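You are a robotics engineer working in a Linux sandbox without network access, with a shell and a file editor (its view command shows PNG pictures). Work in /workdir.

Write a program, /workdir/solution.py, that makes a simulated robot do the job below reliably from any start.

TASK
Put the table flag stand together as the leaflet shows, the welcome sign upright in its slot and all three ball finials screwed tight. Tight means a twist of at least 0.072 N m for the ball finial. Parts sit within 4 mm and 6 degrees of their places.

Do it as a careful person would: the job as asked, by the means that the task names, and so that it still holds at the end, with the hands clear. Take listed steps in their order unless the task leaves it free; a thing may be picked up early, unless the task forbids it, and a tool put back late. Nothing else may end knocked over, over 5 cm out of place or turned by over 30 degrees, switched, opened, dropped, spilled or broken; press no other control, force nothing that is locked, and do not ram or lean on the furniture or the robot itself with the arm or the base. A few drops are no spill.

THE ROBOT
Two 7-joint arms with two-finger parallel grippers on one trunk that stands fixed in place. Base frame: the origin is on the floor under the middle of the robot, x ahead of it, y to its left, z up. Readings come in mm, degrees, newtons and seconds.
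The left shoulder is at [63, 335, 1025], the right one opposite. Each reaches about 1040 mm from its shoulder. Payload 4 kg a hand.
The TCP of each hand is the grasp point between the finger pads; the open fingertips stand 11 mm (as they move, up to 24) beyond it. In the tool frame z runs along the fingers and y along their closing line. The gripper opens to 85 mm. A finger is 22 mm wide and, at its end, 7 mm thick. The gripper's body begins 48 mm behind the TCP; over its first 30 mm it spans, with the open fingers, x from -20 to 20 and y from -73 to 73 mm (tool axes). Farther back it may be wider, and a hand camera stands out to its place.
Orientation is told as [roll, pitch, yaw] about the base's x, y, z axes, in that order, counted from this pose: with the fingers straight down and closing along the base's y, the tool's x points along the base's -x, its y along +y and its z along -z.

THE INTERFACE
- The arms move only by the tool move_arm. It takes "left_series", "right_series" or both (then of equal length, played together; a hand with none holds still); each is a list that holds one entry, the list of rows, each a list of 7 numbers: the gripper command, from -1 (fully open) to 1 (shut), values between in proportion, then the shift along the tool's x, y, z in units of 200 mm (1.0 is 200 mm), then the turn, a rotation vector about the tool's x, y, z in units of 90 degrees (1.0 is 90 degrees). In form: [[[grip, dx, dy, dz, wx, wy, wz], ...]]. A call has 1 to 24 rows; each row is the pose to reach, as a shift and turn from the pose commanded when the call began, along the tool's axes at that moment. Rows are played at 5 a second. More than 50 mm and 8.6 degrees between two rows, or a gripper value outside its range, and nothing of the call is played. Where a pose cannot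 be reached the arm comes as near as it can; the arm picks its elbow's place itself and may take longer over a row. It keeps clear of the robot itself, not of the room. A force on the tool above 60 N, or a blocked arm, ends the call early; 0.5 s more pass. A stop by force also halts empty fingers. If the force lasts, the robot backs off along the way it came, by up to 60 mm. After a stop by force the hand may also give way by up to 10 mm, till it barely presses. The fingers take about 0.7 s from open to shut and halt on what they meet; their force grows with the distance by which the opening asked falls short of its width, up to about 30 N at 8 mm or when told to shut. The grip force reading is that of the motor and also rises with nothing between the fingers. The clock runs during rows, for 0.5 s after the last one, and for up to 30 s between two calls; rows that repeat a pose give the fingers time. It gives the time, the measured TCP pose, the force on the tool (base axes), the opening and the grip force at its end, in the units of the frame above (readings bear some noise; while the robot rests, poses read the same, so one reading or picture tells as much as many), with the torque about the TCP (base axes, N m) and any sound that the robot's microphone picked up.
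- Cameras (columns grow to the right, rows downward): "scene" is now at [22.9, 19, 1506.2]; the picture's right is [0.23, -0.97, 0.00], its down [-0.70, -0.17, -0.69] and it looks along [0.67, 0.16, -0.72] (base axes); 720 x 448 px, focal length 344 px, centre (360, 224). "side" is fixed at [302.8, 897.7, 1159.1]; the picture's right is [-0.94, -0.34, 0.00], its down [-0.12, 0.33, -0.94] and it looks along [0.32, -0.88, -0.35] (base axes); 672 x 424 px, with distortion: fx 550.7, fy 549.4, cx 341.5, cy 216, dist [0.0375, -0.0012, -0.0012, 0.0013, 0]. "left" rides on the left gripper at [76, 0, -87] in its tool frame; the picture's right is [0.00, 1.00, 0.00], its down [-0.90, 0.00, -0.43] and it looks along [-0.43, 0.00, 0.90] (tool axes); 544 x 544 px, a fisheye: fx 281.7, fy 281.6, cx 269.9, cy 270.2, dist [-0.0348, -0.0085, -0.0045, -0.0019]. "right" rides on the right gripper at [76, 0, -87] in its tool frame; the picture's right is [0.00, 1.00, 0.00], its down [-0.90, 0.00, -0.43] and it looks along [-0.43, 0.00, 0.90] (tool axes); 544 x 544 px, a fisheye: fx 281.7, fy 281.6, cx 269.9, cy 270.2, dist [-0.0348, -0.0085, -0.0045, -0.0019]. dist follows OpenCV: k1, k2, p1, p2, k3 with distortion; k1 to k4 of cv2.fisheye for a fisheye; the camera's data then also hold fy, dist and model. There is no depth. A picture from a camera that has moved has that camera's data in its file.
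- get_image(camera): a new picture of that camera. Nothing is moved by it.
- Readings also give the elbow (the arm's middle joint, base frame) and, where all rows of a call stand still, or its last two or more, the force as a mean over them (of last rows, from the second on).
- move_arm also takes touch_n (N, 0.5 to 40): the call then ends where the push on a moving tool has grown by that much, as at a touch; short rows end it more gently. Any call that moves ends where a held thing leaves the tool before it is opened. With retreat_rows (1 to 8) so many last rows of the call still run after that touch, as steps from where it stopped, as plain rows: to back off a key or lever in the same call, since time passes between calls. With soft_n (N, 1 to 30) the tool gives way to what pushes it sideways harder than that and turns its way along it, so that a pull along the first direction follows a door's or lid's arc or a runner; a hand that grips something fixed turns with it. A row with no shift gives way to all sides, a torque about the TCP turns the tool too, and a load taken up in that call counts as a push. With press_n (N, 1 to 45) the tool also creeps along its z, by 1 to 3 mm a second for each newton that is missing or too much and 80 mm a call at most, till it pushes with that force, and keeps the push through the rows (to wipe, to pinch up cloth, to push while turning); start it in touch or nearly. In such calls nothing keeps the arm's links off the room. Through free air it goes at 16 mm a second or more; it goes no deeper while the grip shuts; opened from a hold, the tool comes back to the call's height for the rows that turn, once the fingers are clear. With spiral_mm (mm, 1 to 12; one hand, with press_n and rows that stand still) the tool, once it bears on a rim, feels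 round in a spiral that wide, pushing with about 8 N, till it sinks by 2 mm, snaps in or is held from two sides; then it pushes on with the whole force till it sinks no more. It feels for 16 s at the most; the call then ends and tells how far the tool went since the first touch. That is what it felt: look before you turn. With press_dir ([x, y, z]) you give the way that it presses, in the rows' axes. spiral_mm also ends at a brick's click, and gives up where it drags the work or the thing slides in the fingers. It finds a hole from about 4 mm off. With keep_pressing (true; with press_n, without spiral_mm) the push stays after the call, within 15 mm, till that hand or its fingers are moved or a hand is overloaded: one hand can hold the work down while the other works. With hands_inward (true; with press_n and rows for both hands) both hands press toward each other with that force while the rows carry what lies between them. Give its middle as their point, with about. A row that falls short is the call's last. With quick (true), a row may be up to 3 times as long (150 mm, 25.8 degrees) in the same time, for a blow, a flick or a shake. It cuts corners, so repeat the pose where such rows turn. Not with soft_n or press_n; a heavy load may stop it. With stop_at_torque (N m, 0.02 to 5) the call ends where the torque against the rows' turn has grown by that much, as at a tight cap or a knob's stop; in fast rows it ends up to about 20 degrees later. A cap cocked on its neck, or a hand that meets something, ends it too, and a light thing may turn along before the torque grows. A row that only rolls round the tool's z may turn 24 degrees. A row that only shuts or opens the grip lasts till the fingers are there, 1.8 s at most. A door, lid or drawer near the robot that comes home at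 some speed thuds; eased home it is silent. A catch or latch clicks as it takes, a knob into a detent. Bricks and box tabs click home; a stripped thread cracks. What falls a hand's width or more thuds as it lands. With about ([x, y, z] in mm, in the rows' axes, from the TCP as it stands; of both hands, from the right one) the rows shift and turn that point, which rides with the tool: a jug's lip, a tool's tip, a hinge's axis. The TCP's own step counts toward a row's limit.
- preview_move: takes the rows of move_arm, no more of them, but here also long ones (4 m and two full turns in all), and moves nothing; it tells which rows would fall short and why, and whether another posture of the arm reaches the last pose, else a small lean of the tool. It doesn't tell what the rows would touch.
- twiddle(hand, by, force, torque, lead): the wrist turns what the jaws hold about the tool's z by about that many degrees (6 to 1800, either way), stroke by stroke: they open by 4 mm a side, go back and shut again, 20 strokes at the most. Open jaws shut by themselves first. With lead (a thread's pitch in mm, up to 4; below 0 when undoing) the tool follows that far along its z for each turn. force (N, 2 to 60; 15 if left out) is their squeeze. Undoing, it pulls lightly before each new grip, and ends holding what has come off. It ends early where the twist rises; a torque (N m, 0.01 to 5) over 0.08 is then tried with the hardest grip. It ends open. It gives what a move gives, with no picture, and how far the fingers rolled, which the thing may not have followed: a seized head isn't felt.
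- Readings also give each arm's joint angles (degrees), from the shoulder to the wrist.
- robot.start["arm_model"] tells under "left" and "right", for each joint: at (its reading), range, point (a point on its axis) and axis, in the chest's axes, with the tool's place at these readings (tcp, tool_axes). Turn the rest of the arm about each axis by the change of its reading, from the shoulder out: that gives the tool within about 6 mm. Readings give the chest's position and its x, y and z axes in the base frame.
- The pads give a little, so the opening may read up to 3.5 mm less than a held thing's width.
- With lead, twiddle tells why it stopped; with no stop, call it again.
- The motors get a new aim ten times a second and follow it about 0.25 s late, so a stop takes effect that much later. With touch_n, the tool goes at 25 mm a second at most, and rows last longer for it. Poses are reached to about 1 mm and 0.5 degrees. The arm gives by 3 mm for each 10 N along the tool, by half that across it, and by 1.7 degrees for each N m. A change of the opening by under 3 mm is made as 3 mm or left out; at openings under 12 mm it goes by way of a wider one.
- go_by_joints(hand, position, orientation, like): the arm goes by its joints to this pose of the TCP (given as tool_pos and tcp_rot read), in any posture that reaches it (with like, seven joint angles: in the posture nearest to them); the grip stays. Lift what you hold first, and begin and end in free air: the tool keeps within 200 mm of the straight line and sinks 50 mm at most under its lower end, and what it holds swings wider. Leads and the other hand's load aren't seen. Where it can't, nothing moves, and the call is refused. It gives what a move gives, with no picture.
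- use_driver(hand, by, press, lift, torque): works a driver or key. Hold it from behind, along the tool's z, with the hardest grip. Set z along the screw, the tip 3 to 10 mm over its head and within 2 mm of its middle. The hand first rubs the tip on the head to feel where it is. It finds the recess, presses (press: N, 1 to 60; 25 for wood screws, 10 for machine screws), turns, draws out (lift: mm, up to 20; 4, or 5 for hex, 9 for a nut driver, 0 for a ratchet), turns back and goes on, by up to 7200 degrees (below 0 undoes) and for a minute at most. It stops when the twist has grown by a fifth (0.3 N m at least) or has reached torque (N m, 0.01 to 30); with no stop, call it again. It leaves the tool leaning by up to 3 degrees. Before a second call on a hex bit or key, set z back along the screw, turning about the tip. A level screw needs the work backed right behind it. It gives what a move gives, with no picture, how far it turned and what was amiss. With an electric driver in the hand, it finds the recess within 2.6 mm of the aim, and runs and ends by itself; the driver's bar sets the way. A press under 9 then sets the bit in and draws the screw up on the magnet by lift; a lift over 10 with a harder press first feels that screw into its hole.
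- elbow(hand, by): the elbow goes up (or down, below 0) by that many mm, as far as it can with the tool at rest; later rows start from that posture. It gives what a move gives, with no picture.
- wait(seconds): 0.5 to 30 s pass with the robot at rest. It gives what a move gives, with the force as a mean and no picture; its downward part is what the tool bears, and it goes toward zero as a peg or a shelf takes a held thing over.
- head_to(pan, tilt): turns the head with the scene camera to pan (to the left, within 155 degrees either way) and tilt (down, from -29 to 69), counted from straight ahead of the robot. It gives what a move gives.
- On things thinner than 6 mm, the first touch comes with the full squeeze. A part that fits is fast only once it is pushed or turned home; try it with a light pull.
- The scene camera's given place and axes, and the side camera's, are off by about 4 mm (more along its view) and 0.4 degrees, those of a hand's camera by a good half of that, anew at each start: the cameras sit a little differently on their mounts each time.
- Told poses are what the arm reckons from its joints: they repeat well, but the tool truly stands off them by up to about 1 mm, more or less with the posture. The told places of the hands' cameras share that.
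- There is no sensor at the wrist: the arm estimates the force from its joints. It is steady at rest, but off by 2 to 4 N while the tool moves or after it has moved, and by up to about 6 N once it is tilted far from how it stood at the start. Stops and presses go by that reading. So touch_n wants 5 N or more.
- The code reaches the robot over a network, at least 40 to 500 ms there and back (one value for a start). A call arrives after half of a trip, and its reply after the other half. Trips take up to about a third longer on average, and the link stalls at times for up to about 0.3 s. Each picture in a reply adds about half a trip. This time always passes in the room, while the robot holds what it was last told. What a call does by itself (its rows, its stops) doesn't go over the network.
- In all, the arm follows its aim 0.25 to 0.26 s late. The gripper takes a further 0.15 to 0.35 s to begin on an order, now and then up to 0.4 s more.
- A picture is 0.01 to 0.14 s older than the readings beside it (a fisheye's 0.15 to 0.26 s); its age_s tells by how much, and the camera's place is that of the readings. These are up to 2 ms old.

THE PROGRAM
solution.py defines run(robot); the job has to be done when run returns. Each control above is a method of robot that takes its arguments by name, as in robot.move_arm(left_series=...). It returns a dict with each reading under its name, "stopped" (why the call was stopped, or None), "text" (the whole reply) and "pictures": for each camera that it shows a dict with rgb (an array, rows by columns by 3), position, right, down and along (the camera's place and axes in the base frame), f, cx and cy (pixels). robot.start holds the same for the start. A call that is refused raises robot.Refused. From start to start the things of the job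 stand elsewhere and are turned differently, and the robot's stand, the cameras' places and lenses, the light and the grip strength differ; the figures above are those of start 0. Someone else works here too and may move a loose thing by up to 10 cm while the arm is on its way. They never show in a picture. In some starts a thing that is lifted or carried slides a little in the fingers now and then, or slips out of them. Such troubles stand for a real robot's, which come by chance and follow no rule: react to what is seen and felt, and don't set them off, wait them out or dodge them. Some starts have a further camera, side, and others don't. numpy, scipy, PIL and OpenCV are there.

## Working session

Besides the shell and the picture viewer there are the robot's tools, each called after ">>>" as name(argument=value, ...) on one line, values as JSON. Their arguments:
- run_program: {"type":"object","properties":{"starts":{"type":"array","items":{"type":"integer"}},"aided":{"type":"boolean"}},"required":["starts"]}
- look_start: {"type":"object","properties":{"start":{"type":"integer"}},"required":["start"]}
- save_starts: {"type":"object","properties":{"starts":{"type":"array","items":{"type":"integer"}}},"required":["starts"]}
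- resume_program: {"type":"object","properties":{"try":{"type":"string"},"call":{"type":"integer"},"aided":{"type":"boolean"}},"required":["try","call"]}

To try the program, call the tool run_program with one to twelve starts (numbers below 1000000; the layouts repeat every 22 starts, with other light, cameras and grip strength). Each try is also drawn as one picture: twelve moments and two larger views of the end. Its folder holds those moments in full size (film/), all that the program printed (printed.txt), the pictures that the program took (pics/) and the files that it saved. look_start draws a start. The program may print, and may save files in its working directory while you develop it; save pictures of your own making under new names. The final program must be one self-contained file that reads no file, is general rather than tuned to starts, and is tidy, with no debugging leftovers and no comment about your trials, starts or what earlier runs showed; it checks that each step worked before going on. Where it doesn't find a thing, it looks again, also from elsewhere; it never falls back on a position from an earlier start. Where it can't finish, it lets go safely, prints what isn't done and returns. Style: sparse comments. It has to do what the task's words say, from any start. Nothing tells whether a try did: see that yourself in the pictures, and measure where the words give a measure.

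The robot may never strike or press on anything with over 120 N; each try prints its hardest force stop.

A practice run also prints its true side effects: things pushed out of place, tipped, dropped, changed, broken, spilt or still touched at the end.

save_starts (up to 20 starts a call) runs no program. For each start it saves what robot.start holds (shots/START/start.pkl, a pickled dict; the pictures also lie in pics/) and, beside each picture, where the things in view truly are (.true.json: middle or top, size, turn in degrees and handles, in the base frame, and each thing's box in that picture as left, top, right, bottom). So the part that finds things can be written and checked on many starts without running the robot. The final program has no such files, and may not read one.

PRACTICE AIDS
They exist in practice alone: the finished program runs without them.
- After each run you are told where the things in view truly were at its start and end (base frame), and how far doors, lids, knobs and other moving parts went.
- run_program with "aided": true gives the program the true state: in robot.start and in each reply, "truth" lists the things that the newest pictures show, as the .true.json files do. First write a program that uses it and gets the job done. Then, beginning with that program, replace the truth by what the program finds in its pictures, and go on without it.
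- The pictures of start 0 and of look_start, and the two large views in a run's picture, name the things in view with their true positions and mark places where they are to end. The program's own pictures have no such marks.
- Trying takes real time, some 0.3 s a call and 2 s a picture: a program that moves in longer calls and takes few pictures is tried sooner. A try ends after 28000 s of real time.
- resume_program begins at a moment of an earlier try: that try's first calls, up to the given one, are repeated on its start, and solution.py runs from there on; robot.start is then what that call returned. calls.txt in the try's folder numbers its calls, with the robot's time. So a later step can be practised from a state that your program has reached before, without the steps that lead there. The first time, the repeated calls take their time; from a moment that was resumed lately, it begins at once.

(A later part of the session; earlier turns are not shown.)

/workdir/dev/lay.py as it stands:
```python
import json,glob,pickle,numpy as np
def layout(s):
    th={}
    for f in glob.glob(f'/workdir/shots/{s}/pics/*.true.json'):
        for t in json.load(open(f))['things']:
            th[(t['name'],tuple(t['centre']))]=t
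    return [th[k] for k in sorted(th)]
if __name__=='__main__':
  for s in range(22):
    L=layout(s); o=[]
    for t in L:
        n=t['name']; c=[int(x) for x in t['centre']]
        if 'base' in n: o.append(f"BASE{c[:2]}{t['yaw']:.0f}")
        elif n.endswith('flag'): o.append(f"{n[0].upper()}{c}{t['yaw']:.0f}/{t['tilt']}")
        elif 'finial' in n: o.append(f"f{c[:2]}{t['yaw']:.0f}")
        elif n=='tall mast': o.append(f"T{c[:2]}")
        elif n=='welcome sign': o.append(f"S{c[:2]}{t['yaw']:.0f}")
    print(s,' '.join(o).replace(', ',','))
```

```bash
cd /workdir/dev; cat g_job.py; cat x_hooks.py x_job.py build.sh
```

```text
# ----------------------------------------------------------------- the job

FLIP = rot(X, 180)
FARTHEST = 762.0
ASIDE = 45.0
# What the masts and flags will take up, counted from under the middle hole with y away from the robot
FLAG_ROOM = Shape([("brass", block((-110, 110), (-20, 20), (30, 205))), ("white", block((-170, 170), (-20, 65), (75, 175)))])


class Job(Handler):
    def __init__(self, robot):
        super().__init__(robot)
        self.gathered, self.tight = set(), set()
        self.pulls, self.reviewed = 0, False

    @property
    def facing(self):
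        """1 if the sign's side of the base faces the robot, else -1."""
        return np.sign(self.base.T[0, 1])

    def aside(self, flag):
        """By how many degrees a flag points behind the line of the masts."""
        return self.facing * wrap(heading(flag.T[:3, 0]) - heading(self.base.T[:3, 0]))

    def slot_goal(self):
        return Goal(self.base, [pose(SLOT - 8 * Z, rot(Z, turn)) for turn in (0, 180)], 0, 8,
                    SLOT + grid((-48, 48), (0,), (0,)))

    def hole_goal(self, hole):
        return Goal(self.base, [pose(hole - 21 * Z, rot(Z, roll)) for roll in ROLLS], 0, 21, [hole])

    def sleeve_goal(self, mast):
        """Flags go on turned aside, where they leave room for the work on the finials."""
        along = heading(mast.T[:3, :3].T @ self.base.T[:3, 0])
        asides = np.repeat(np.arange(-75, 76, 15), 2)
        seats = [pose((top_of(mast) - SLEEVE) * Z, rot(Z, along + self.facing * aside) @ (FLIP if i % 2 else UPRIGHT))
                 for i, aside in enumerate(asides)]
        return Goal(mast, seats, 2 * (asides < 30) + np.abs(asides - ASIDE) / 30, 62, [top_of(mast) * Z])

    def stud_goal(self, mast):
        seats = [pose((top_of(mast) - ENGAGED) * Z, rot(Z, roll)) for roll in ROLLS]
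        return Goal(mast, seats, 0, ENGAGED, [top_of(mast) * Z])

    def mast_in(self, hole):
        spot = apply(self.base.T, hole - 21 * Z)
        return next((mast for mast in self.masts if mast.host is self.base and norm(mast.T[:3, 3] - spot) < 30), None)

    def empty_hands(self, keep=()):
        for arm in self.arms:
            if arm.load and arm.load not in keep:
                self.put_down(arm, Goal(None, *self.free_spots(arm.load), 15))

    def draw_base(self):
        """Hooks the open fingers behind the base and draws it back within reach."""
        self.pulls += 1
        back, middle = self.facing * self.base.T[:3, 1], self.base.T[:3, 3]
        edge = middle + (37.5 if self.facing > 0 else 9.5) * back + 30 * Z
        boxes, body = self.scenery(self.base, *self.guests(self.base)), beads(self.base.boxes)
        options = []
        for lean, camera, slant in grid((24, 30, 36, 42), (0, 180), range(-24, 25, 8)):
            R = tool_down(heading(back) + camera, lean, heading(back))
            T = pose(edge - (fingertip(85) - 15) * R[:, 2] + 14 * rot(np.cross(back, Z), lean) @ back, R)
            way = -level(heading(back) + slant)
            pull = way * (4 + (middle[0] - FARTHEST + 12) / -way[0])
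            slide = np.array([pose(k * pull) for k in np.linspace(0, 1, 5)])
            room = clearance(carried(slide, body), boxes, 10)
            stations = np.concatenate([with_retreat(T), slide @ T, with_retreat(slide[-1] @ T)])
            cost = (lean / 10 + abs(slant) / 12 - room[1:].min() + crowding(stations[None], 85, boxes)[0]
                    + crowding(with_retreat(T)[None], 85, self.scenery())[0])
            options += [(cost + arm.strain(stations).max(), arm, T, pull) for arm in self.arms
                        if not arm.load and room[1:].min() > 1]
        for i in self.ranked(np.array([option[0] for option in options]), 20):
            _, arm, T, pull = options[i]
            if self.can_follow(arm, [backed(T, AWAY), T, shifted(T, pull)]):
                self.park(arm.other)
                self.approach(arm, [T, shifted(T, pull)], 85)
                arm.way_out = 85
                if arm.feel(T) < 3:
                    arm.feel(shifted(T, pull), 25)
                    self.base.T = shifted(self.base.T, (arm.T - T)[:3, 3] * (1, 1, 0) + 4 * back)
                    arm.follow(shifted(arm.T, 4 * back))
                return self.let_go(arm)

    def gather(self, part):
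        """Brings a flag or finial forward if the masts and flags would shut it in."""
        self.empty_hands()
        room = Part("", FLAG_ROOM, self.base.T @ pose(HOLES[1] - 30 * Z, rot(Z, 90 - 90 * self.facing)))
        self.parts.append(room)
        plan = self.plan(part, Goal(None, *self.free_spots(part), 15))
        self.parts.remove(room)
        if not plan:
            i = self.flags.index(part) if part in self.flags else 1
            mast = Part("", TALL_MAST if i == 1 else SHORT_MAST, self.base.T @ pose(HOLES[i] - 21 * Z))
            self.find(part)
            if not self.set_aside(part, self.sleeve_goal(mast) if part in self.flags else self.stud_goal(mast)):
                self.set_aside(part)
        self.gathered.add(part)

    def mount(self, candidates, make_goal, *where):
        """Puts one of the loose candidates in its seat."""
        self.empty_hands(candidates if self.daring < 0.8 else ())
        if not any(arm.load for arm in self.arms):
            loose = [part for part in candidates if not part.host]
            known = [part for part in loose if part.local is not None]
            direct = (part for part in known if len(known) > 1 and self.plan(part, make_goal(*where)))
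            self.fetch(next(direct, (known or loose)[0]), make_goal(*where))
        self.insert(next(arm for arm in self.arms if arm.load), make_goal(*where))

    def shaft_grips(self, arm, mast, turn=0.0, keep_clear=NOTHING):
        """Paths that take a mast by its shaft from the side and turn it, as (cost, path), the best first."""
        foot, best = mast.T[:3, 3], top_of(mast) - 81
        ways = grid(np.arange(-100, 101, 8.0), (70, 80, 87), np.arange(best + 3, 45, -6.0))
        T = np.array([backed(pose(apply(mast.T, height * Z), tool_down(way, lean)), 13) for way, lean, height in ways])
        arcs = np.stack([turned(np.eye(4), rot(Z, k * turn), foot) @ T for k in np.linspace(0, 1, 5)], 1)
        stations = np.concatenate([with_retreat(T), arcs[:, 1:-1], with_retreat(arcs[:, -1])], 1)
        cost = arm.strain(stations).max(1) + np.abs(ways[:, 1] - 80) / 15 + np.abs(ways[:, 2] - best) / 10
        near = self.ranked(cost, 500)
        riders = self.guests(mast)
        cost = (cost[near] + crowding(with_retreat(T[near]), 26, np.concatenate([NOTHING] + [p.boxes for p in riders]))
                + crowding(stations[near], 26, np.concatenate([SURROUNDS, self.scenery(mast, *riders), keep_clear])))
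        return [(cost[i], arcs[near[i]]) for i in self.ranked(cost, 30)]

    def hold(self, arm, mast, path):
        self.approach(arm, path, 26)
        spot, pictures = backed(path[0], -13)[:3, 3], [self.snap(arm)]
        on_shaft = apply(inv(mast.T), spot)
        self.inspect(mast, pictures)
        self.expect(self.chain(mast), pictures)
        self.close_in(arm, shifted(path[0], (apply(mast.T, on_shaft) - spot) * (1, 1, 0)), 12)

    def turning_plan(self, mast, error):
        for turn in (error, error / 2, error / 3, error / 5):
            options = [(cost, arm, path) for arm in self.arms for cost, path in self.shaft_grips(arm, mast, turn)]
            for i in self.ranked(np.array([option[0] for option in options]), 30):
                _, arm, path = options[i]
                if self.can_follow(arm, [backed(path[0], AWAY), *path, backed(path[-1], AWAY)]):
                    return arm, path, turn
        raise Trouble("there is no grasp to turn the mast")

    def aim(self, flag, aside, tolerance):
        """Turns the flag's mast by its shaft until the flag points that far aside."""
        self.empty_hands()
        mast = flag.host
        for _ in range(7):
            error = self.facing * (aside - self.aside(flag))
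            if abs(error) < tolerance:
                return
            arm, path, turn = self.turning_plan(mast, error)
            self.park(arm.other)
            self.hold(arm, mast, path)
            if abs(error) < 10:
                turn = np.clip(self.facing * (aside - self.aside(flag)), turn - 3, turn + 3)
            start, turns = arm.T, np.linspace(0, turn, min(int(abs(turn) / 4) + 2, 24))
            arm.play([(turned(start, rot(Z, t), backed(start, -13)[:3, 3]), 1.0) for t in turns])
            flag.T = turned(flag.T, rot(Z, turn), flag.T[:3, 3])
            self.let_go(arm)
            self.inspect(mast, [self.snap(arm)])
        raise Trouble(f"the {flag.name} doesn't point the right way")

    @staticmethod
    def arc(centre, lean, start, end):
        """Tool poses that hold a ball at a lean and swing round the upright through it."""
        ways = np.linspace(start, end, int(np.ceil(abs(end - start) / 7.5)) + 1)
        return np.array([backed(pose(centre, tool_down(way, lean)), 16) for way in ways])

    def screwing_plan(self, finial):
        """The hand that turns the finial, its stroke as (lean, start, end), and the other's path to the shaft."""
        mast, centre = finial.host, apply(finial.T, BALL * Z)
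        boxes = np.concatenate([SURROUNDS, self.scenery(finial, mast)])
        options = []
        for arm in self.arms:
            for side, lean, sweep in grid((-30, -15, 0, 15, 30), (18, 25, 32, 40), (60, 90, 120, 150)):
                way = heading(centre - arm.chain.shoulder) + side
                stroke = lean, way + sweep / 2, way - sweep / 2
                arc = self.arc(centre - THREAD / 2 * Z, *stroke)[::2]
                stations = np.concatenate([arc, with_retreat(arc[0]), with_retreat(arc[-1])])
                cost = arm.strain(stations).max() / 2 + lean / 20 + 400 / sweep + abs(side) / 40
                if np.isfinite(cost):
                    options.append((cost + crowding(stations[None], 30, boxes)[0], arm, stroke, stations))
        for i in self.ranked(np.array([option[0] for option in options]), 25):
            _, arm, stroke, stations = options[i]
            if self.can_follow(arm, [backed(stations[0], AWAY), *stations[:-8]]):
                swept = np.concatenate([placed(T, hand_boxes(30)) for T in stations[::2]])
                swept[:, 3, :3] += 8
                for _, path in self.shaft_grips(arm.other, mast, 0, swept)[:10]:
                    if self.can_follow(arm.other, [backed(path[0], AWAY), path[0]]):
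                        return arm, stroke, path[:1]
        raise Trouble("there is no way to turn the finial")

    def twist(self, arm, centre, lean, start, end):
        """Swings the open hand to start, takes the ball and turns it to end."""
        now = start + wrap(heading(arm.T[:3, 0]) - start)
        arm.play([(T, grip_for(30)) for T in (arm.T, *self.arc(centre, lean, now, start))])
        poses = self.arc(centre, lean, start, end)
        arm.play([(poses[0], grip_for(30))] + [(T, 1.0) for T in poses])
        if not pinched(arm.opening, 18):
            raise Trouble("the finial isn't between the fingers")

    def tighten(self, finial, flag):
        """Screws the finial down while the other hand holds the mast, then turns the flag straight by it."""
        self.empty_hands()
        arm, stroke, path = self.screwing_plan(finial)
        mast, (lean, start, end) = finial.host, stroke
        self.park(arm)
        self.hold(arm.other, mast, path)
        self.approach(arm, self.arc(apply(finial.T, BALL * Z), *stroke)[::2], 30)
        pictures = self.snaps(arm)
        self.inspect(mast, pictures)
        self.expect([finial], pictures)
        centre = apply(finial.T, BALL * Z)
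        self.close_in(arm, self.arc(centre, *stroke)[0], 18)
        centre -= self.thread_left(finial) * Z
        self.screw_down(arm, finial, flag, centre, stroke)
        self.tight.add(finial)
        arm.open_to(30)
        self.let_go(arm.other)
        for _ in range(5):
            self.inspect(mast, self.snaps(arm))
            turn = np.clip(-self.facing * self.aside(flag), end - start, start - end)
            if abs(turn) < 1.5:
                break
            self.twist(arm, centre, lean, (start + end - turn) / 2, (start + end + turn) / 2)
            arm.open_to(30)
            flag.T = turned(flag.T, rot(Z, turn), flag.T[:3, 3])
        self.let_go(arm)

    @staticmethod
    def thread_left(finial):
        return max(0.0, finial.local[2, 3] - (top_of(finial.host) - ENGAGED - THREAD))

    def screw_down(self, arm, finial, flag, centre, stroke):
        """Turns the finial until it sits on the flag and the mast, or the ball, slips in the full grip."""
        lean, start, end = stroke
        left = lowest = self.thread_left(finial)
        idle = swung = 0.0
        while idle < 720:
            sweep = np.clip(360 * left / PITCH - 200, 50, start - end)
            before = heading(flag.T[:3, 0])
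            self.twist(arm, centre + left * Z, lean, start, start - sweep)
            self.inspect(finial, [self.snap(arm.other)])
            left, turn = self.thread_left(finial), wrap(before - heading(flag.T[:3, 0]))
            swung = swung + turn if turn > 0.1 * sweep else 0
            idle += sweep
            if left < lowest - 0.3:
                lowest, idle = left, 0
            if left < 1 and (swung > 22 or idle > 500):
                return
            if swung > 40:
                break
        raise Trouble("the finial doesn't go down its thread")

    def steps(self):
        """The next steps in the leaflet's order, as (description, action, arguments); any one may go first."""
        masts = [self.mast_in(hole) for hole in HOLES]
        if self.base.T[0, 3] > FARTHEST and self.pulls < 3:
            return [("draw the base nearer", self.draw_base)]
        for part in self.flags + self.finials:
            if part not in self.gathered and part.local is not None and not any(masts) and self.daring < 0.8:
                return [(f"bring the {part.name} forward", self.gather, part)]
        if self.sign.host is not self.base:
            return [("put the sign in its slot", self.mount, [self.sign], self.slot_goal)]
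        todo = [("set a mast", self.mount, self.masts[:1] if i == 1 else self.masts[1:], self.hole_goal, HOLES[i])
                for i in (0, 2, 1) if not masts[i]]
        if todo:
            return todo
        for flag in self.flags:
            if flag.host in masts and not -25 < self.aside(flag) < 110:
                return [(f"turn the {flag.name} aside", self.aim, flag, ASIDE, 15)]
        todo = [(f"put the {self.flags[i].name} on", self.mount, [self.flags[i]], self.sleeve_goal, masts[i])
                for i in (2, 0, 1) if self.flags[i].host is not masts[i]]
        if todo:
            return todo
        self.tight = {finial for finial in self.tight if finial.host in masts}
        for i in (2, 1, 0):
            finial = next((finial for finial in self.finials if finial.host is masts[i]), None)
            if finial in self.tight:
                continue
            if i and self.aside(self.flags[i - 1]) < 22:
                return [(f"turn the {self.flags[i - 1].name} aside", self.aim, self.flags[i - 1], ASIDE, 15)]
            if finial:
                return [("screw a finial tight", self.tighten, finial, self.flags[i])]
            return [("put a finial on", self.mount, self.finials, self.stud_goal, masts[i])]
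        if not self.reviewed:
            return [("check the stand", self.review)]
        return [(f"turn the {flag.name} straight", self.aim, flag, 0, 2)
                for flag in self.flags if abs(self.aside(flag)) > 3.5]

    def free_hands(self):
        """Draws the hands out of the work, but for one that still holds its load."""
        for arm in sorted(self.arms, key=lambda arm: -arm.T[2, 3]):
            if arm.load and not pinched(arm.opening, arm.grasps.width):
                self.lose(arm.load)
                arm.load = None
            if not arm.load:
                self.let_go(arm)

    def assemble(self):
        """Works through the steps and looks again after each that fails; True once none is left."""
        failures, description = 0, "look the table over"
        for _ in range(80):
            try:
                self.daring = 0.3 * failures
                self.free_hands()
                if self.base.local is None or failures == 3:
                    self.survey()
                if failures or description in ("look the table over", "draw the base nearer"):
                    self.review()
                todo = self.steps()
                if not todo:
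                    return True
                description, action, *arguments = todo[failures // 2 % len(todo)]
                self.reviewed = False
                action(*arguments)
                failures, self.reviewed = 0, action == self.review
            except (Trouble, self.robot.Refused) as trouble:
                print(f"Could not {description}: {trouble}")
                failures += 1
                if failures == 7:
                    break
        return False

    def withdraw(self):
        for action, *arguments in [(self.free_hands,), (self.empty_hands,), *((self.park, arm) for arm in self.arms)]:
            try:
                action(*arguments)
            except (Trouble, self.robot.Refused) as trouble:
                print(f"Could not draw the hands back: {trouble}")


def run(robot):
    job = Job(robot)
    done = job.assemble()
    job.withdraw()
    if done:
        print("The flag stand is together.")
    else:
        undone = [f"the {part.name} isn't mounted" for part in job.pieces if not part.rides_on(job.base)]
        undone += ["a finial isn't tight" for finial in job.finials if finial not in job.tight]
        print("Not done:", "; ".join(undone or ["the flags' direction isn't confirmed"]))


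import pickle, time, traceback
np.set_printoptions(precision=1, suppress=True, linewidth=170)
TRUTH = {}
T0 = time.process_time()
def log(*a):
    print('%6.0f' % SC[0].now['clock'], *a, flush=True)
SC = []
_init = Scene.__init__
def init(s, robot):
    SC.append(s); s.count = 0; s.note = ''
    get = robot.get_image
    def get_image(**k):
        r = get(**k); s.truth = r.get('truth') or []; s.raw = r['pictures'][k['camera']]; return r
    robot.get_image = get_image
    _init(s, robot)
Scene.__init__ = init
_snap = Scene.snap
def snap(s, arm):
    p = _snap(s, arm); s.count += 1; p.n = s.count; p.side = arm.side; p.truth = s.truth
    cv2.imwrite('p%03d.jpg' % p.n, s.raw['rgb'][..., ::-1], [cv2.IMWRITE_JPEG_QUALITY, 97, cv2.IMWRITE_JPEG_SAMPLING_FACTOR, cv2.IMWRITE_JPEG_SAMPLING_FACTOR_444])
    pickle.dump(dict(pic={k: v for k, v in s.raw.items() if k != 'rgb'}, side=arm.side, tool=p.tool, blockers=p.blockers, camera=s.cameras.get(arm), truth=s.truth,
                     parts=[(q.name, None if q.local is None else q.T) for q in s.parts], hosts=[s.parts.index(q.host) if q.host in s.parts else q.host and q.host.side for q in s.parts], now={k: v for k, v in s.now.items() if k not in ('pictures', 'text', 'truth', 'arm_model')}), open('p%03d.pkl' % p.n, 'wb'))
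    return p
Scene.snap = snap
def versus(part, truth):
    ts = [t for t in truth if t['name'] == part.name.replace('base', 'flag stand base')]
    if part.local is None: return 'NONE'
    if not ts: return ''
    t = min(ts, key=lambda t: norm(part.middle - t['centre']))
    yaw = heading(-part.T[:3, 2] if 'finial' in part.name else part.T[:3, 0])
    if part.name.endswith(('mast', 'finial')) and part.host: return 'err %s tilt %.0f/%s' % (part.middle - t['centre'], angle(part.T[:3, 2], Z), t['tilt'])
    return 'err %s yaw %.0f/%.0f tilt %.0f/%s' % (part.middle - t['centre'], yaw, t['yaw'], angle(part.T[:3, 2], Z), t['tilt'])
_examine = Scene.examine
def examine(s, part):
    r = _examine(s, part); log('examine', part.name, r, 'p%d' % s.count, part.middle, versus(part, s.truth)); return r
Scene.examine = examine

FITS = []
def logged(f):
    def g(parts, priors, pictures, scenery, *a, **k):
        before = [p.T for p in parts]; DEPTH.append(1)
        seen, matched = f(parts, priors, pictures, scenery, *a, **k); DEPTH.pop()
        if parts[0].name and not DEPTH:
            FITS.append(dict(clock=SC[0].now['clock'], pics=[p.n for p in pictures], names=[p.name for p in parts], hosts=[parts.index(p.host) if p.host in parts else None for p in parts], before=before, after=[p.T for p in parts], priors=priors, scenery=scenery, seen=seen, matched=matched))
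            pickle.dump(FITS[-1], open('f%03d.pkl' % len(FITS), 'wb'))
            SC[0].note = 'f%d p%s ' % (len(FITS), ','.join(str(p.n) for p in pictures)) + '; '.join('%s %s d%s %s' % (p.name[:6], ' '.join('%d/%d' % (m, s) for m, s in zip(matched[i], seen[i])), p.middle - apply(before[i], p.shape.middle), versus(p, pictures[-1].truth + pictures[0].truth)) for i, p in enumerate(parts))
        return seen, matched
    return g
DEPTH = []
fit, track = logged(fit), logged(track)
def hook(cls, name, before=None, after=None):
    f = getattr(cls, name)
    def g(s, *a, **k):
        if before: log(name, before(s, *a, **k))
        r = f(s, *a, **k)
        if after: log(' ' + name, after(s, r, *a, **k))
        return r
    setattr(cls, name, g)
hook(Scene, 'survey', lambda s: '', lambda s, r: [p.name for p in s.parts if p.local is None])
hook(Handler, 'pick', lambda s, p, n: '%s %s w%.0f slew %.0f lean %.0f %s' % (p.name, n.arm.side, n.grasps.width, n.grasps.slew, angle(n.T[:3, 2], -Z), n.T[:3, 3]))
hook(Handler, 'close_in', None, lambda s, r, a, T, *x: '%s open %.1f off %s F %s | %s' % (a.side, a.opening, a.T[:3, 3] - T[:3, 3], s.now[a.side + '_wrist_force'], s.note))
hook(Handler, 'fit_load', None, lambda s, r, *a: s.note)
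hook(Handler, 'carry', None, lambda s, r, a, *g: '%s lean %.0f' % (r[1], angle(a.T[:3, 2], -Z)))
hook(Handler, 'confirm', None, lambda s, r, *a: s.note)
hook(Handler, 'set_aside', lambda s, p, *a: p.name, lambda s, r, *a: r)
hook(Goal, 'offset', None, lambda s, r, *a: np.array(r))
hook(Scene, 'inspect', None, lambda s, r, *a: s.note)
hook(Scene, 'review', lambda s: '')
hook(Scene, 'lose', lambda s, p: p.name)
hook(Job, 'aim', lambda s, f, *a: '%s %s from %.0f' % (f.name, a, s.aside(f)))
hook(Job, 'draw_base', lambda s: s.base.middle, lambda s, r: s.base.middle)
hook(Job, 'screwing_plan', None, lambda s, r, *a: (r[0].side, np.array(r[1]), r[2][0][:3, 3], 'lean %.0f' % angle(r[2][0][:3, 2], -Z)))
hook(Job, 'twist', None, lambda s, r, a, c, l, b, e: '%.0f open %.1f/%.1f grip %s/%s F %s T %s | F %s T %s' % (e - b, a.opening, a.other.opening, s.now[a.side + '_finger_force'], s.now[a.other.side + '_finger_force'], s.now[a.side + '_wrist_force'], s.now[a.side + '_torque'], s.now[a.other.side + '_wrist_force'], s.now[a.other.side + '_torque']))
_left = Job.thread_left
def thread_left(f):
    r = _left(f); log('  left %.2f' % r); return r
Job.thread_left = staticmethod(thread_left)
_absent = Scene.absent
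def absent(s, part, pictures):
    v = presence(part, pictures, s.scenery(part))
    if v < 0.5: log('presence', part.name, '%.2f' % v, [p.n for p in pictures])
    return _absent(s, part, pictures)
Scene.absent = absent
_call = Rig.call
def call(s, name, **k):
    try: r = _call(s, name, **k)
    except s.robot.Refused as e:
        log('REFUSED', name, e, np.array(k.get('position', 0)), np.array(k.get('like', 0)), 'from', np.array(s.now[k.get('hand', 'left') + '_joint angles'])); raise
    odd = {a: b for a, b in r.items() if a not in ('text', 'pictures', 'truth', 'clock', 'taken') and not a.startswith(('left_', 'right_', 'chest', 'head')) and 'allow a turn' not in a and a != 'stops so far' and b is not None}
    if odd: log('  !', name, str(r.get('stopped') or odd)[:90].replace('the force on the tool changed by as much as was asked','touch').split('; the')[0], [v for a, v in odd.items() if 'went' in a] or '')
    return r
Rig.call = call
_run = run
_print = print
def print(*a, **k):
    _print(*a, **k, file=LOG); LOG.flush()
    if not a[0][:6].strip().isdigit(): _print('%.0f' % SC[0].now['clock'], *a)
LOG = open('log.txt', 'w')
class Enough(BaseException): pass
LIMIT, TROUBLES = 3600, 6
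_steps = Job.steps
def steps(s):
    r = _steps(s); log('STEP', [x[0] for x in r], 'cpu %.0f' % (time.process_time() - T0))
    s.troubles = getattr(s, 'troubles', 0) + (s.daring > 0)
    if r and (s.now['clock'] > LIMIT or s.troubles > TROUBLES): raise Enough
    return r
Job.steps = steps
def run(robot):
    try: _run(robot)
    except Enough: print('stopped early')
    finally:
        s = SC[0]; print('cpu %.0f pictures %d' % (time.process_time() - T0, s.count))
cd /workdir/dev; cat a_core.py b_boxes.py b_shapes.py c_vision.py d_motion.py e_scene.py f_handling.py g_job.py > ../solution.py
if [ "$1" != clean ]; then cat x_hooks.py x_job.py $1 >> ../solution.py; fi
cd /tmp; python -c "exec(open(\"/workdir/solution.py\").read())"
```

```bash
cd /workdir/dev; cat tsw.py restore.py lib.py; cat ttw.py; cat t_tmp2.py
```

```text
from restore import *
import re
rng=np.random.default_rng(0); t=0; IM=[]
for D in sys.argv[1:]:
    o=[]; L=[l for l in open(D+'/log.txt') if ' inspect ' in l and re.search('white |pink f|red fl',l)]
    for i,l in enumerate(L):
        y=re.findall(r'yaw (-?\d+)/(-?\d+)',l)
        if len(y)<2: continue
        bad=abs(wrap(int(y[-1][0])-int(y[-1][1])))>4
        if not bad and i%9: continue
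        f=pickle.load(open(D+'/f%03d.pkl'%int(re.search(r' f(\d+)',l).group(1)),'rb')); j=restore(D,f['pics'][-1]); ps=[pic(D,k) for k in f['pics']]
        fl=[p for p in j.flags if p.name in f['names']][0]
        if not fl.host: continue
        d=0 if bad or i%2 else rng.uniform(-50,50)
        fl.T=turned(fl.T,rot(Z,d),fl.T[:3,3]); t0=time.time(); j.inspect(fl,ps); t=time.time()-t0
        if abs(wrap(heading(fl.T[:3,0])-int(y[-1][1])))>12: IM+=[draw(p,j.chain(fl),1,(fl.T[:3,3],190)) for p in ps]; print(D[-2:],f['pics'],y[-1],round(heading(fl.T[:3,0])),round(d))
        o.append('%s%.0f'%('*'*bad+'~'*bool(d),wrap(heading(fl.T[:3,0])-int(y[-1][1]))))
    print(D[-2:],'%.1fs'%t,' '.join(o),flush=True)
tile(IM,4)
from lib import *
def restore(D,n):
    D=rundir(D); d=pickle.load(open(D+'/p%03d.pkl'%n,'rb')); j=Job(FakeRobot(d['now'])); j.cameras={a:1 for a in j.arms}
    for p,(_,T) in zip(j.parts,d['parts']): p.local=T
    for p,h in zip(j.parts,d['hosts']):
        if isinstance(h,int): p.hand_to(j.parts[h])
        elif h: a=j.arms[h=='right']; p.hand_to(a); a.load=p
    return j
def sketch(j,extra=(),out='/tmp/m.png'):
    ims=[]
    for A,o in ((np.array([[0,-1,0],[-1,0,0]]),(700,1050)),(np.array([[1,0,0],[0,0,-1]]),(0,1500))):
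        im=np.full((1050,1400 if not ims else 1100,3),255,np.uint8)
        for bs,c in ((j.scenery(j.leaflet),(0,120,0)),(j.arms[0].boxes(),(255,0,0)),(j.arms[1].boxes(),(0,0,255)),(extra,(0,0,0))):
            for B in bs: cv2.polylines(im,[cv2.convexHull(np.int32(apply(B,grid((-1,1),(-1,1),(-1,1))*B[3,:3])@A.T+o))],True,c,1,cv2.LINE_AA)
        ims.append(im)
    cv2.imwrite(out,cv2.resize(np.hstack(ims),None,fx=.6,fy=.6,interpolation=cv2.INTER_AREA))
import sys,glob,pickle,time,os
for f in ('a_core','b_boxes','b_shapes','c_vision','d_motion','e_scene','f_handling','g_job'):
    exec(compile(open(f'/workdir/dev/{f}.py').read(),f'/workdir/dev/{f}.py','exec'))
np.set_printoptions(precision=2,suppress=True,linewidth=170)
START=pickle.load(open('/workdir/shots/0/start.pkl','rb'))
class FakeRobot:
    class Refused(Exception): pass
    def __init__(s,now): s.start=dict(now); s.start.setdefault('arm_model',START['arm_model'])
def load_pic(f):
    d=pickle.load(open(f,'rb')); rig=Rig(FakeRobot(d['now'])); a=rig.arms[d['side']=='right']
    p=Picture(d['pic'],a.T,np.concatenate([a.boxes(),a.other.boxes()])); p.side=d['side']; p.name=f; p.opening=a.opening; p.truth=d['truth']; p.raw=d['pic']['rgb']
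    return p
NOTHING=np.empty((0,4,4))
def load_run(D,pat='survey',offsets=None):
    if offsets is None and os.path.exists(D+'/offs.pkl'): offsets=pickle.load(open(D+'/offs.pkl','rb'))
    ps=[load_pic(f) for f in sorted(glob.glob(D+f'/snap*{pat}*.pkl'))]
    sv=ps if pat=='survey' else [p for p in ps if 'survey' in p.name] or load_run(D)
    for s in HANDS:
        wood=np.median(np.vstack([p.table_tones() for p in sv if p.side==s]),0)
        for p in ps:
            if p.side==s: p.wood=wood; p.develop(wood,np.zeros(3) if offsets is None else offsets[s])
    return ps
RUNS=['/workdir/runs/019_start0']+sorted(glob.glob('/workdir/runs/020_*'))
def draw(p,parts,scale=2,crop=None,scenery=np.empty((0,4,4)),gamma=.8):
    im=cv2.resize(np.uint8(255*(p.raw[...,::-1]/255.)**gamma),None,fx=scale,fy=scale,interpolation=cv2.INTER_CUBIC)
    for part in parts:
        r=edges(p,part,np.concatenate([scenery,p.blockers]+[o.boxes for o in parts if o is not part]),2)
        for uv,s,o in zip(p.project(r[:,:3]),r[:,7],r[:,6]):
            cv2.circle(im,tuple(np.int32(((uv+.5)*scale-.5)*16)),12,(0,255,0) if s>.5 and abs(o)<1 else (255,0,255),-1,cv2.LINE_AA,4)
    if crop:
        c,h=crop; uv=np.int32(np.clip(p.project(c),h,544-h)*scale); h=int(h*scale); im=im[uv[1]-h:uv[1]+h,uv[0]-h:uv[0]+h]
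    return im
def tile(ims,cols,out='/tmp/m.png'):
    h=max(i.shape[0] for i in ims);w=max(i.shape[1] for i in ims)
    o=np.zeros((h*((len(ims)+cols-1)//cols),w*cols,3),np.uint8)
    for k,i in enumerate(ims): o[h*(k//cols):h*(k//cols)+i.shape[0],w*(k%cols):w*(k%cols)+i.shape[1]]=i
    cv2.imwrite(out,o)
SHAPES={'leaflet':LEAFLET,'base':BASE,'welcome sign':SIGN,'tall mast':TALL_MAST,'short mast':SHORT_MAST,'pink flag':PINK_FLAG,'red flag':RED_FLAG,'white flag':WHITE_FLAG,'ball finial':FINIAL,'sign holder':SIGN_HOLDER,'mast holder':MAST_HOLDER,'flag holder':FLAG_HOLDER}
def rundir(r): return r if os.path.isdir(r) else glob.glob('/workdir/runs/'+r+'*')[0]
def cams(D):
    c={}
    for f in sorted(glob.glob(D+'/p0[0-3]*.pkl')):
        d=pickle.load(open(f,'rb'))
        if d['camera'] is not None: c[d['side']]=d['camera']
    return c
def pic(D,n):
    D=rundir(D); d=pickle.load(open(D+'/p%03d.pkl'%n,'rb')); raw=cv2.imread(D+'/p%03d.jpg'%n)[...,::-1]
    p=Picture({**d['pic'],'rgb':raw},d['tool'],d['blockers']); p.raw=raw; p.n=n; p.side=d['side']; p.truth=d['truth']; p.now=d['now']
    p.parts=[Part(a,SHAPES[a],T) for a,T in d['parts']]
    cam=d['camera'] or cams(D).get(d['side'])
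    if cam is None: cam=(np.median(p.table_tones(),0),np.zeros(3))
    p.develop(*cam); return p
def load_fit(D,n):
    D=rundir(D); f=pickle.load(open(D+'/f%03d.pkl'%n,'rb')); f['pictures']=[pic(D,k) for k in f['pics']]
    f['parts']=[Part(a,SHAPES[a],T) for a,T in zip(f['names'],f['after'])]
    for p,h in zip(f['parts'],f.get('hosts',[])):
        if h is not None: p.hand_to(f['parts'][h])
    return f
def settle(parts,ps,scenery):
    src=open('/workdir/dev/c_vision.py').read(); src=src[src.index('def fit('):src.index('def resting')].replace('def fit(','def _f(').replace('        picture.eye = eye\n','        pass\n')
    exec(src,globals()); _f(parts,[(q.T,np.zeros(6)) for q in parts],ps,scenery,(7,5,3,2,2))
import re,sys,glob,numpy as np
for D in sys.argv[1:]:
    blocks=open(D+'/log.txt').read().split('screwing_plan')[1:]; out=[]
    for b in blocks:
        b=b.split('STEP')[0]; rows=[]; L=b.split('\n')
        for i,l in enumerate(L):
            if ' twist ' in l:
                v=[eval(x) for x in re.findall(r'\[.*?\]',l)]; w=l.split(); op=float(w[4].split('/')[1]); g=float(w[6].split('/')[1])
                m=re.search(r'flag|pink f|red fl|white ',L[i+1]); y=re.findall(r'yaw (-?\d+)/(-?\d+)',L[i+1])
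                if op<14: rows.append((float(w[2]),g,v[3][2],v[1][2],int(y[-1][1]) if y else 0))
        if not rows: continue
        r=np.array(rows); free=r[:8,2].mean(); sw=(np.diff(r[:,4])+180)%360-180
        out.append('n%d sum%.0f g%.0f dT %s swing %s'%(len(r),-r[:,0].sum(),r[:,1].mean(),(r[-5:,2]-free).round(2),sw[-5:].astype(int)))
    print(D[-2:],'\n   '.join(out))
from restore import *
j=restore('028_start44',17); f=j.flags[2]
boxes=j.scenery(f)
for a in j.arms:
  for g in f.shape.grasps:
    if g.slew: continue
    T=f.T@g.T; k=np.isfinite(a.strain(shifted(T,3*Z)))&(T[:,2,2]<.05); T=T[k]
    fi=clearance(carried(T,finger_beads(g.opening)),[TABLETOP,*boxes],5); pa=clearance(carried(T,palm_beads(g.opening)),[TABLETOP,*boxes],16)
    o=np.argsort(-np.minimum(fi,pa-4))[:4]
    print(a.side,g.width,k.sum(),[(round(fi[i],1),round(pa[i],1),g.T[k][i][:3,3].round(),g.T[k][i][:3,2].round(2)) for i in o])
```

```bash
cd /workdir/dev; cat sim.py; cat tplan.py
```

```text
# crude offline stand-in: python sim.py layout [base=dx,dy,yaw] [drop=name]
from lib import *
from lay import layout
RAW=START['pictures']['left']
COL={k:v for k,v in dict(wood=(0,0,0),white=(-.14,-.18,.1),brass=(.15,.58,-.3),red=(.75,-.06,-1),pink=(.28,-.33,-.5),blue=(-.46,-.5,-.7),dark=(-.14,-.18,-1.6),board=(.01,.08,.25),peg=(.01,.05,-.4)).items()}
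def colour(n):
    a,b,l=COL[n]; g=np.log(130)+l; return np.exp([g+a+.17,g,g-b-.24])-6
def world(s):
    out=[]
    for t in layout(s):
        n=t['name'].replace('flag stand ',''); c=vec(*t['centre']); R=rot(Z,t['yaw'])
        if n not in SHAPES: continue
        sh=SHAPES[n]
        if n=='leaflet': T=pose(c-R@vec(0,67,0),R); T[2,3]=740
        else:
            if n.endswith('flag'): R=R@rot(Y,4.7*(80<t['tilt']<100 and c[2]<746))@rot(X,t['tilt'])
            if 'finial' in n: R=R@rot(Z,180)@rot(Y,88)
            if n=='mast holder': R=R@rot(Z,90)
            T=pose(c-R@sh.middle,R)
            if n.endswith('flag') and c[2]<746: T[2,3]=747
        out.append(Part(n,sh,T))
    names=[p.name for p in out]
    if 'leaflet' not in names: out.append(Part('leaflet',LEAFLET,pose((890,30,740),rot(Z,-90))))
    if 'mast holder' not in names:
        f=np.array([p.T[:3,3] for p in out if p.name.endswith('mast')]); out.append(Part('mast holder',MAST_HOLDER,pose((*f.mean(0)[:2],740),frame(Z,f[0]-f[1]))))
    return out
def cloud(sh,memo={}):
    if id(sh) not in memo:
        r=np.random.default_rng(0); o=[]
        for _,V in sh.solids:
            a,b,c=V[r.integers(len(V),size=(3,2500))]; t,u=r.random((2,2500,1)); o+=[V,a+t*(b-a),a+t*(b-a)+u*(c-a-t*(b-a))]
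        memo[id(sh)]=np.vstack(o)
    return memo[id(sh)]
class Hand:
    def __init__(s,side):
        s.side=side; s.chain=Chain(START['arm_model'][side],vec(*START['chest position'])); s.q=vec(*START[side+'_joint angles']); s.opening=85.; s.held=None; s.mode=None
    @property
    def T(s): p,R=s.chain.forward(s.q[None])[:2]; return pose(p[0],R[0])
class Sim:
    class Refused(Exception): pass
    def __init__(s,n,opts):
        s.parts=world(n); s.hands={k:Hand(k) for k in HANDS}; s.clock=0; s.opts=opts; s.base=s.named('base')[0]; s.rng=np.random.default_rng(n)
        s.err={k:s.rng.normal(0,.7,3) for k in HANDS}; s.tight={}
        s.start={**START,**s.reply()}; s.cam=None
    def named(s,n): return [p for p in s.parts if n in p.name]
    def reply(s,stopped=None):
        r=dict(clock=s.clock,stopped=stopped)
        for k,h in s.hands.items():
            T=h.T; r.update({k+'_tool_pos':list(T[:3,3]),k+'_tcp_rot':list(Rotation.from_matrix(T[:3,:3]@DOWN).as_euler('xyz',degrees=True)),k+'_joint angles':list(h.q),k+'_opening':h.opening,k+'_wrist_force':[0,0,0],k+'_torque':[0,0,0],k+'_finger_force':0})
        return r
    def wait(s,seconds): s.clock+=seconds+.5; return s.reply()
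    def go_by_joints(s,hand,position,orientation,like):
        h=s.hands[hand]; s.clock+=1.5+np.abs(h.q-like).max()/25; h.q=vec(*like)
        if h.mode in('mast','screw','engaged'): print('SIM: travels while holding',h.mode)
        if 'base' in s.opts and norm(h.T[:3,3]-s.base.T[:3,3])<float(s.opts.get('near',200)):
            d=eval(s.opts.pop('base')); s.base.T=shifted(turned(s.base.T,rot(Z,d[2]),s.base.T[:3,3]),(*d[:2],0)); print('SIM: base moved')
        if h.mode=='load' and s.opts.get('drop','?') in h.held.name and h.T[0,3]>600:
            s.opts.pop('drop'); s.release(h); h.opening=0; print('SIM: dropped'); return s.reply('the held thing left the tool')
        return s.reply()
    def seats(s,p):
        B=s.base; masts=[m for m in s.named(' mast') if m.host is B]
        if 'sign' in p.name: return [(B,SLOT-8*Z,8,1.5)]
        if 'mast' in p.name: return [(B,h-21*Z,21,1.2) for h in HOLES]
        if 'flag' in p.name: return [(m,(top_of(m)-SLEEVE)*Z,62,2) for m in masts]
        return [(m,(top_of(m)-2)*Z,2,2) for m in masts]
    def seat(s,p):
        for host,at,depth,tol in s.seats(p):
            d=apply(inv(host.T),p.T[:3,3])-at
            if norm(d[:2])<8 and d[2]<depth and abs(p.T[2,2])>.9: return host,at,d[2],(norm(d[:2])<tol or d[2]<depth-4),depth
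    def contact(s,h):
        if h.mode!='load': return False
        p=h.held; q=s.seat(p)
        if q and q[3] and 'finial' in p.name and q[2]<.3:
            p.host=q[0]; p.local=pose(q[1],frame(Z,q[0].T[:3,:3].T@p.T[:3,0])); h.mode='engaged'; h.z=h.T[2,3]; return False
        if q: return q[2]<-.2 or not q[3]
        return apply(p.T,p.shape.corners)[:,2].min()<739.5
    def release(s,h):
        p=h.held
        if h.mode=='load':
            q=s.seat(p); p.hand_to(None)
            if q and q[3] and 'finial' not in p.name:
                L=inv(q[0].T)@p.T; p.host=q[0]; p.local=pose(q[1],frame(Z*L[2,2],L[:3,0] if 'sign' not in p.name else X*L[0,0]))
            else:
                low=apply(p.T,p.shape.corners)[:,2].min()-740
                if low>5 or p.name.endswith(('mast','sign')):
                    print('SIM: fell',p.name,low); R,z=p.shape.rests[2 if 'flag' in p.name else -1]; p.T=pose((560,np.clip(p.T[1,3],-250,400),740+z),rot(Z,s.rng.uniform(0,360))@R)
                    while clearance(beads(p.boxes)[None],np.concatenate([o.boxes for o in s.parts if o is not p]))[0]<15: p.T=shifted(p.T,(0,-20,0))
                else: p.T=shifted(p.T,-low*Z)
        h.held=h.mode=None
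    def grip(s,h,want):
        if want>h.opening+.5:
            if h.held: s.release(h)
            h.opening=want
        elif want<h.opening-.5 and not h.held:
            for p in s.parts:
                if norm(p.middle-h.T[:3,3])>150 or p.name in('leaflet','base') or 'holder' in p.name or isinstance(p.host,Hand) and 'sign' not in p.name: continue
                best=None; c=backed(h.T,-15)[:3,3]
                for yaw in (range(-35,36,5) if not p.host else [0]):
                    T=turned(p.T,rot(Z,yaw),c); P=apply(inv(h.T)@T,cloud(p.shape)); tip=fingertip(h.opening)
                    P=P[(abs(P[:,0])<11)&(P[:,2]<tip+1)&(P[:,2]>tip-37)&(abs(P[:,1])<h.opening/2+3)]
                    if len(P)>5 and (best is None or np.ptp(P[:,1])+abs(yaw)/25<best[0]): best=(np.ptp(P[:,1])+abs(yaw)/25,np.ptp(P[:,1]),T,(P[:,1].max()+P[:,1].min())/2)
                if best and best[1]>want:
                    h.opening=best[1]-.4; h.held=p
                    if not p.host or isinstance(p.host,Hand):
                        if p.host: p.host.held=p.host.mode=None; p.hand_to(None)
                        p.T=shifted(best[2],-best[3]*h.T[:3,1]); p.hand_to(h); h.mode='load'
                    else: h.mode='screw' if 'finial' in p.name else 'mast'
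                    if abs(best[3])>2.5: print('SIM: off-centre grasp',p.name,best[3])
                    return
            h.opening=want
    def move_arm(s,left_series=None,right_series=None,**o):
        h=s.hands['left' if left_series else 'right']; rows=np.array((left_series or right_series)[0]); T0=last=h.T; s.clock+=.9
        if not 0<len(rows)<=24: raise ValueError('rows %d'%len(rows))
        if 'spiral_mm' in o:
            q=s.seat(h.held)
            if q: d=apply(q[0].T,q[1]+max(0,q[2]-5)*Z)-h.held.T[:3,3]; h.q=h.chain.refine(h.q[None],shifted(T0,d))[0][0]
            s.clock+=5; return s.reply('spiral')
        for r in rows:
            T=T0@pose(r[1:4]*200,from_rotvec(r[4:]*90)); d,a=gap(last,T)
            if d>50 or a>8.6: raise ValueError('row too long %.1f %.1f'%(d,a))
            s.clock+=.2 if 'touch_n' not in o else max(.2,d/25); s.grip(h,(1-r[0])*42.5); n=int(d/.7)+1 if h.mode in('load','engaged') and d<6 else 1
            for k in range(n):
                q,A=h.q,h.T; h.q=h.chain.refine(q[None],blend(last,T,(k+1)/n))[0][0]
                if s.contact(h) and h.T[2,3]<A[2,3] or h.mode=='engaged' and h.T[2,3]<h.z-1:
                    h.q=q
                    if 'touch_n' in o: return s.reply('touch')
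                turn=rotvec(h.T[:3,:3]@A[:3,:3].T)[2]; p=h.held
                if h.mode=='engaged': p.host.local[2,3]=9+max(0,h.T[2,3]-h.z)
                if h.mode=='screw' and any(x.held is p.host for x in s.hands.values()):
                    room=(p.local[2,3]-top_of(p.host)+7)/.8*360; go=max(turn,-room); p.local=p.local@pose(go/360*.8*Z,rot(Z,go)); turn-=go
                    s.tight[p]=s.tight.get(p,0)-turn
                    if s.tight[p]<60: turn=0
                if h.mode in('mast','screw'): m=p if h.mode=='mast' else p.host; m.local=m.local@pose(R=rot(Z,turn))
                if h.opening>80 and o.get('touch_n',0)>20: s.base.T=shifted(s.base.T,(h.T-A)[:3,3]*(1,1,0)*.93)
            last=T
        return s.reply()
    def get_image(s,camera):
        h=s.hands[camera]; T=h.T; A=T[:3,:3]@np.column_stack([Y,np.cross(SIGHT,Y),SIGHT]); told=apply(T,LENS); eye=told+T[:3,:3]@s.err[camera]
        data={**{k:v for k,v in RAW.items() if k!='rgb'},'position':told,'right':A[:,0],'down':A[:,1],'along':A[:,2]}
        if s.cam is None:
            s.cam=Picture({**data,'rgb':np.zeros((544,544,3))},T,NOTHING); s.cam.axes=np.eye(3); s.rays=np.float32(s.cam.ray(grid(np.arange(544),np.arange(544))[:,::-1])).reshape(544,544,3)
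        cam=s.cam; cam.axes,cam.eye=A,eye; rays=s.rays@np.float32(A.T); depth=(740-eye[2])/np.minimum(rays[...,2],-1e-3)
        im=np.where((depth<900)[...,None],colour('wood'),colour('white')*.7)
        things=[(p.T,c,V,k) for p in s.parts for k,L in enumerate((p.shape.solids,p.shape.marks)) for c,V in L if c!='crease']
        for x in s.hands.values(): things+=[(x.T,'dark',apply(B,grid((-1,1),(-1,1),(-1,1))*B[3,:3]),0) for B in hand_boxes(x.opening)[:11 if x is h else 13]]
        for P,c,V,mark in things:
            e=apply(inv(P),eye); W=(V-e)@frame(V.mean(0)-e,vec(.6,.5,.4))
            if W[:,2].min()<3 and c=='dark' or ((apply(P,V)-eye)@A[:,2]).max()<0: continue
            ring=V[cv2.convexHull(np.float32(100*W[:,:2]/np.maximum(W[:,2:],1)),returnPoints=False).ravel()]
            ring=np.linspace(ring,np.roll(ring,-1,0),20,endpoint=False).transpose(1,0,2).reshape(-1,3)
            m=np.zeros((544,544),np.uint8); cv2.fillPoly(m,[np.int32(cam.project(apply(P,ring))*16)],255,cv2.LINE_AA,4); v,u=np.nonzero(m>190)
            if not len(v): continue
            R=np.eye(3) if len(V)!=8 or np.ptp(V[:,1])<100 or c!='white' or len(set(V[:,2].round(1)))<3 else rot(X,-25)
            way=rays[v,u]@P[:3,:3]@R+1e-9; lo,hi=((V@R).min(0)-e@R)/way,((V@R).max(0)-e@R)/way; t=np.minimum(lo,hi); d=t.max(1)-mark*(.3+.2*(c[0]=='-'))
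            if len(V)>8 and not mark: d=np.maximum(d,np.minimum(d+4,np.abs((V.mean(0)-e)@way.T)-np.ptp(V[:,0])/2))
            k=d<depth[v,u]; depth[v[k],u[k]]=d[k]; name=c if c[0]!='-' else [p for p in s.parts if p.T is P or np.allclose(p.T,P)][0].shape.solids[0][0]
            im[v[k],u[k]]=colour(name)*(vec(.8,.72,1)[t.argmax(1)][k,None] if len(V)==8 and not (c=='white' and np.ptp(V[:,1])<5) else .9)
        data['rgb']=np.uint8(np.clip(cv2.GaussianBlur(im,(0,0),.7)+s.rng.normal(0,1.5,im.shape),0,255)); s.clock+=.3
        truth=[dict(name=p.name.replace('base','flag stand base'),centre=p.middle,yaw=heading(p.T[:3,0]),tilt=round(angle(p.T[:3,2],Z))) for p in s.parts]
        return dict(pictures={camera:data},truth=truth)
if __name__=='__main__':
    n=int(sys.argv[1]); opts=dict(a.split('=') for a in sys.argv[2:]); D='/tmp/sim%d'%n; os.system('rm -rf %s; mkdir -p %s'%(D,D)); os.chdir(D)
    import lib
    for f in ('x_hooks','x_job'): exec(compile(open(f'/workdir/dev/{f}.py').read(),f'/workdir/dev/{f}.py','exec'),lib.__dict__)
    robot=Sim(n,opts); lib.run(robot)
    print(n,'end',[(p.name[:5],p.host and p.host.name[:5],*([round(wrap(heading(p.T[:3,0])-heading(robot.base.T[:3,0])),1)] if 'flag' in p.name else []),*([round(robot.tight.get(p,0))] if 'fin' in p.name else [])) for p in robot.parts if p.name!='base' and p.name!='leaflet' and 'holder' not in p.name])
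from lib import *
from sim import world
def desc(plan):
    _,arm,g,T,_,seat=plan
    return '%s%.0f/%.0f%s'%(arm.side[0],g.width,angle(T[:3,2],-Z),'s%d'%g.slew if g.slew else '')
class Dry(Job):
    def find(s,p): return True
    def pick(s,p,plan): s.out.append(p.name[:2]+':'+desc(plan)); plan.arm.load=p; plan.arm.grasps=plan.grasps; s.last=plan
    def put_down(s,arm,goal): arm.load.T=goal.seats[0]; arm.load=None; s.out[-1]+='>aside'
    def insert(s,arm,goal):
        p=arm.load; p.host=goal.host; p.local=goal.seats[s.last.seat]; arm.load=None
        if p in s.flags: s.out[-1]+='@%.0f'%s.aside(p)
    def aim(s,flag,aside,tolerance):
        for _ in range(7):
            e=s.facing*(aside-s.aside(flag))
            if abs(e)<tolerance: return
            a,path,turn=s.turning_plan(flag.host,e); s.out.append('t%.0f'%turn); flag.local=flag.local@pose(R=rot(Z*flag.local[2,2],turn))
    def tighten(s,f,flag):
        a,sh,path=s.screwing_plan(f); s.out.append('[%s%.0f/%.0f]'%(a.side[0],sh[0],sh[1]-sh[2])); s.tight.add(f)
        flag.local=flag.local@pose(R=rot(Z*flag.local[2,2],-s.facing*s.aside(flag)))
    def survey(s): pass
    def review(s): pass
def load_job(n):
    j=Dry(FakeRobot(START)); j.cameras={1:1}; j.out=[]
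    for q in world(n):
        p=[p for p in j.parts if p.name==q.name and p.local is None][0]; p.T=q.T
    j.place_holders()
    return j
if __name__=='__main__':
  for n in eval(sys.argv[1]):
    j=load_job(n); t0=time.time(); miss=[p.name for p in j.parts if p.local is None]
    if any('holder' not in m for m in miss): print(n,'missing',miss); continue
    ok=j.assemble()
    print(n,ok,'%.0fs'%(time.time()-t0),'x%.0f'%j.base.T[0,3],' '.join(j.out),flush=True)
```

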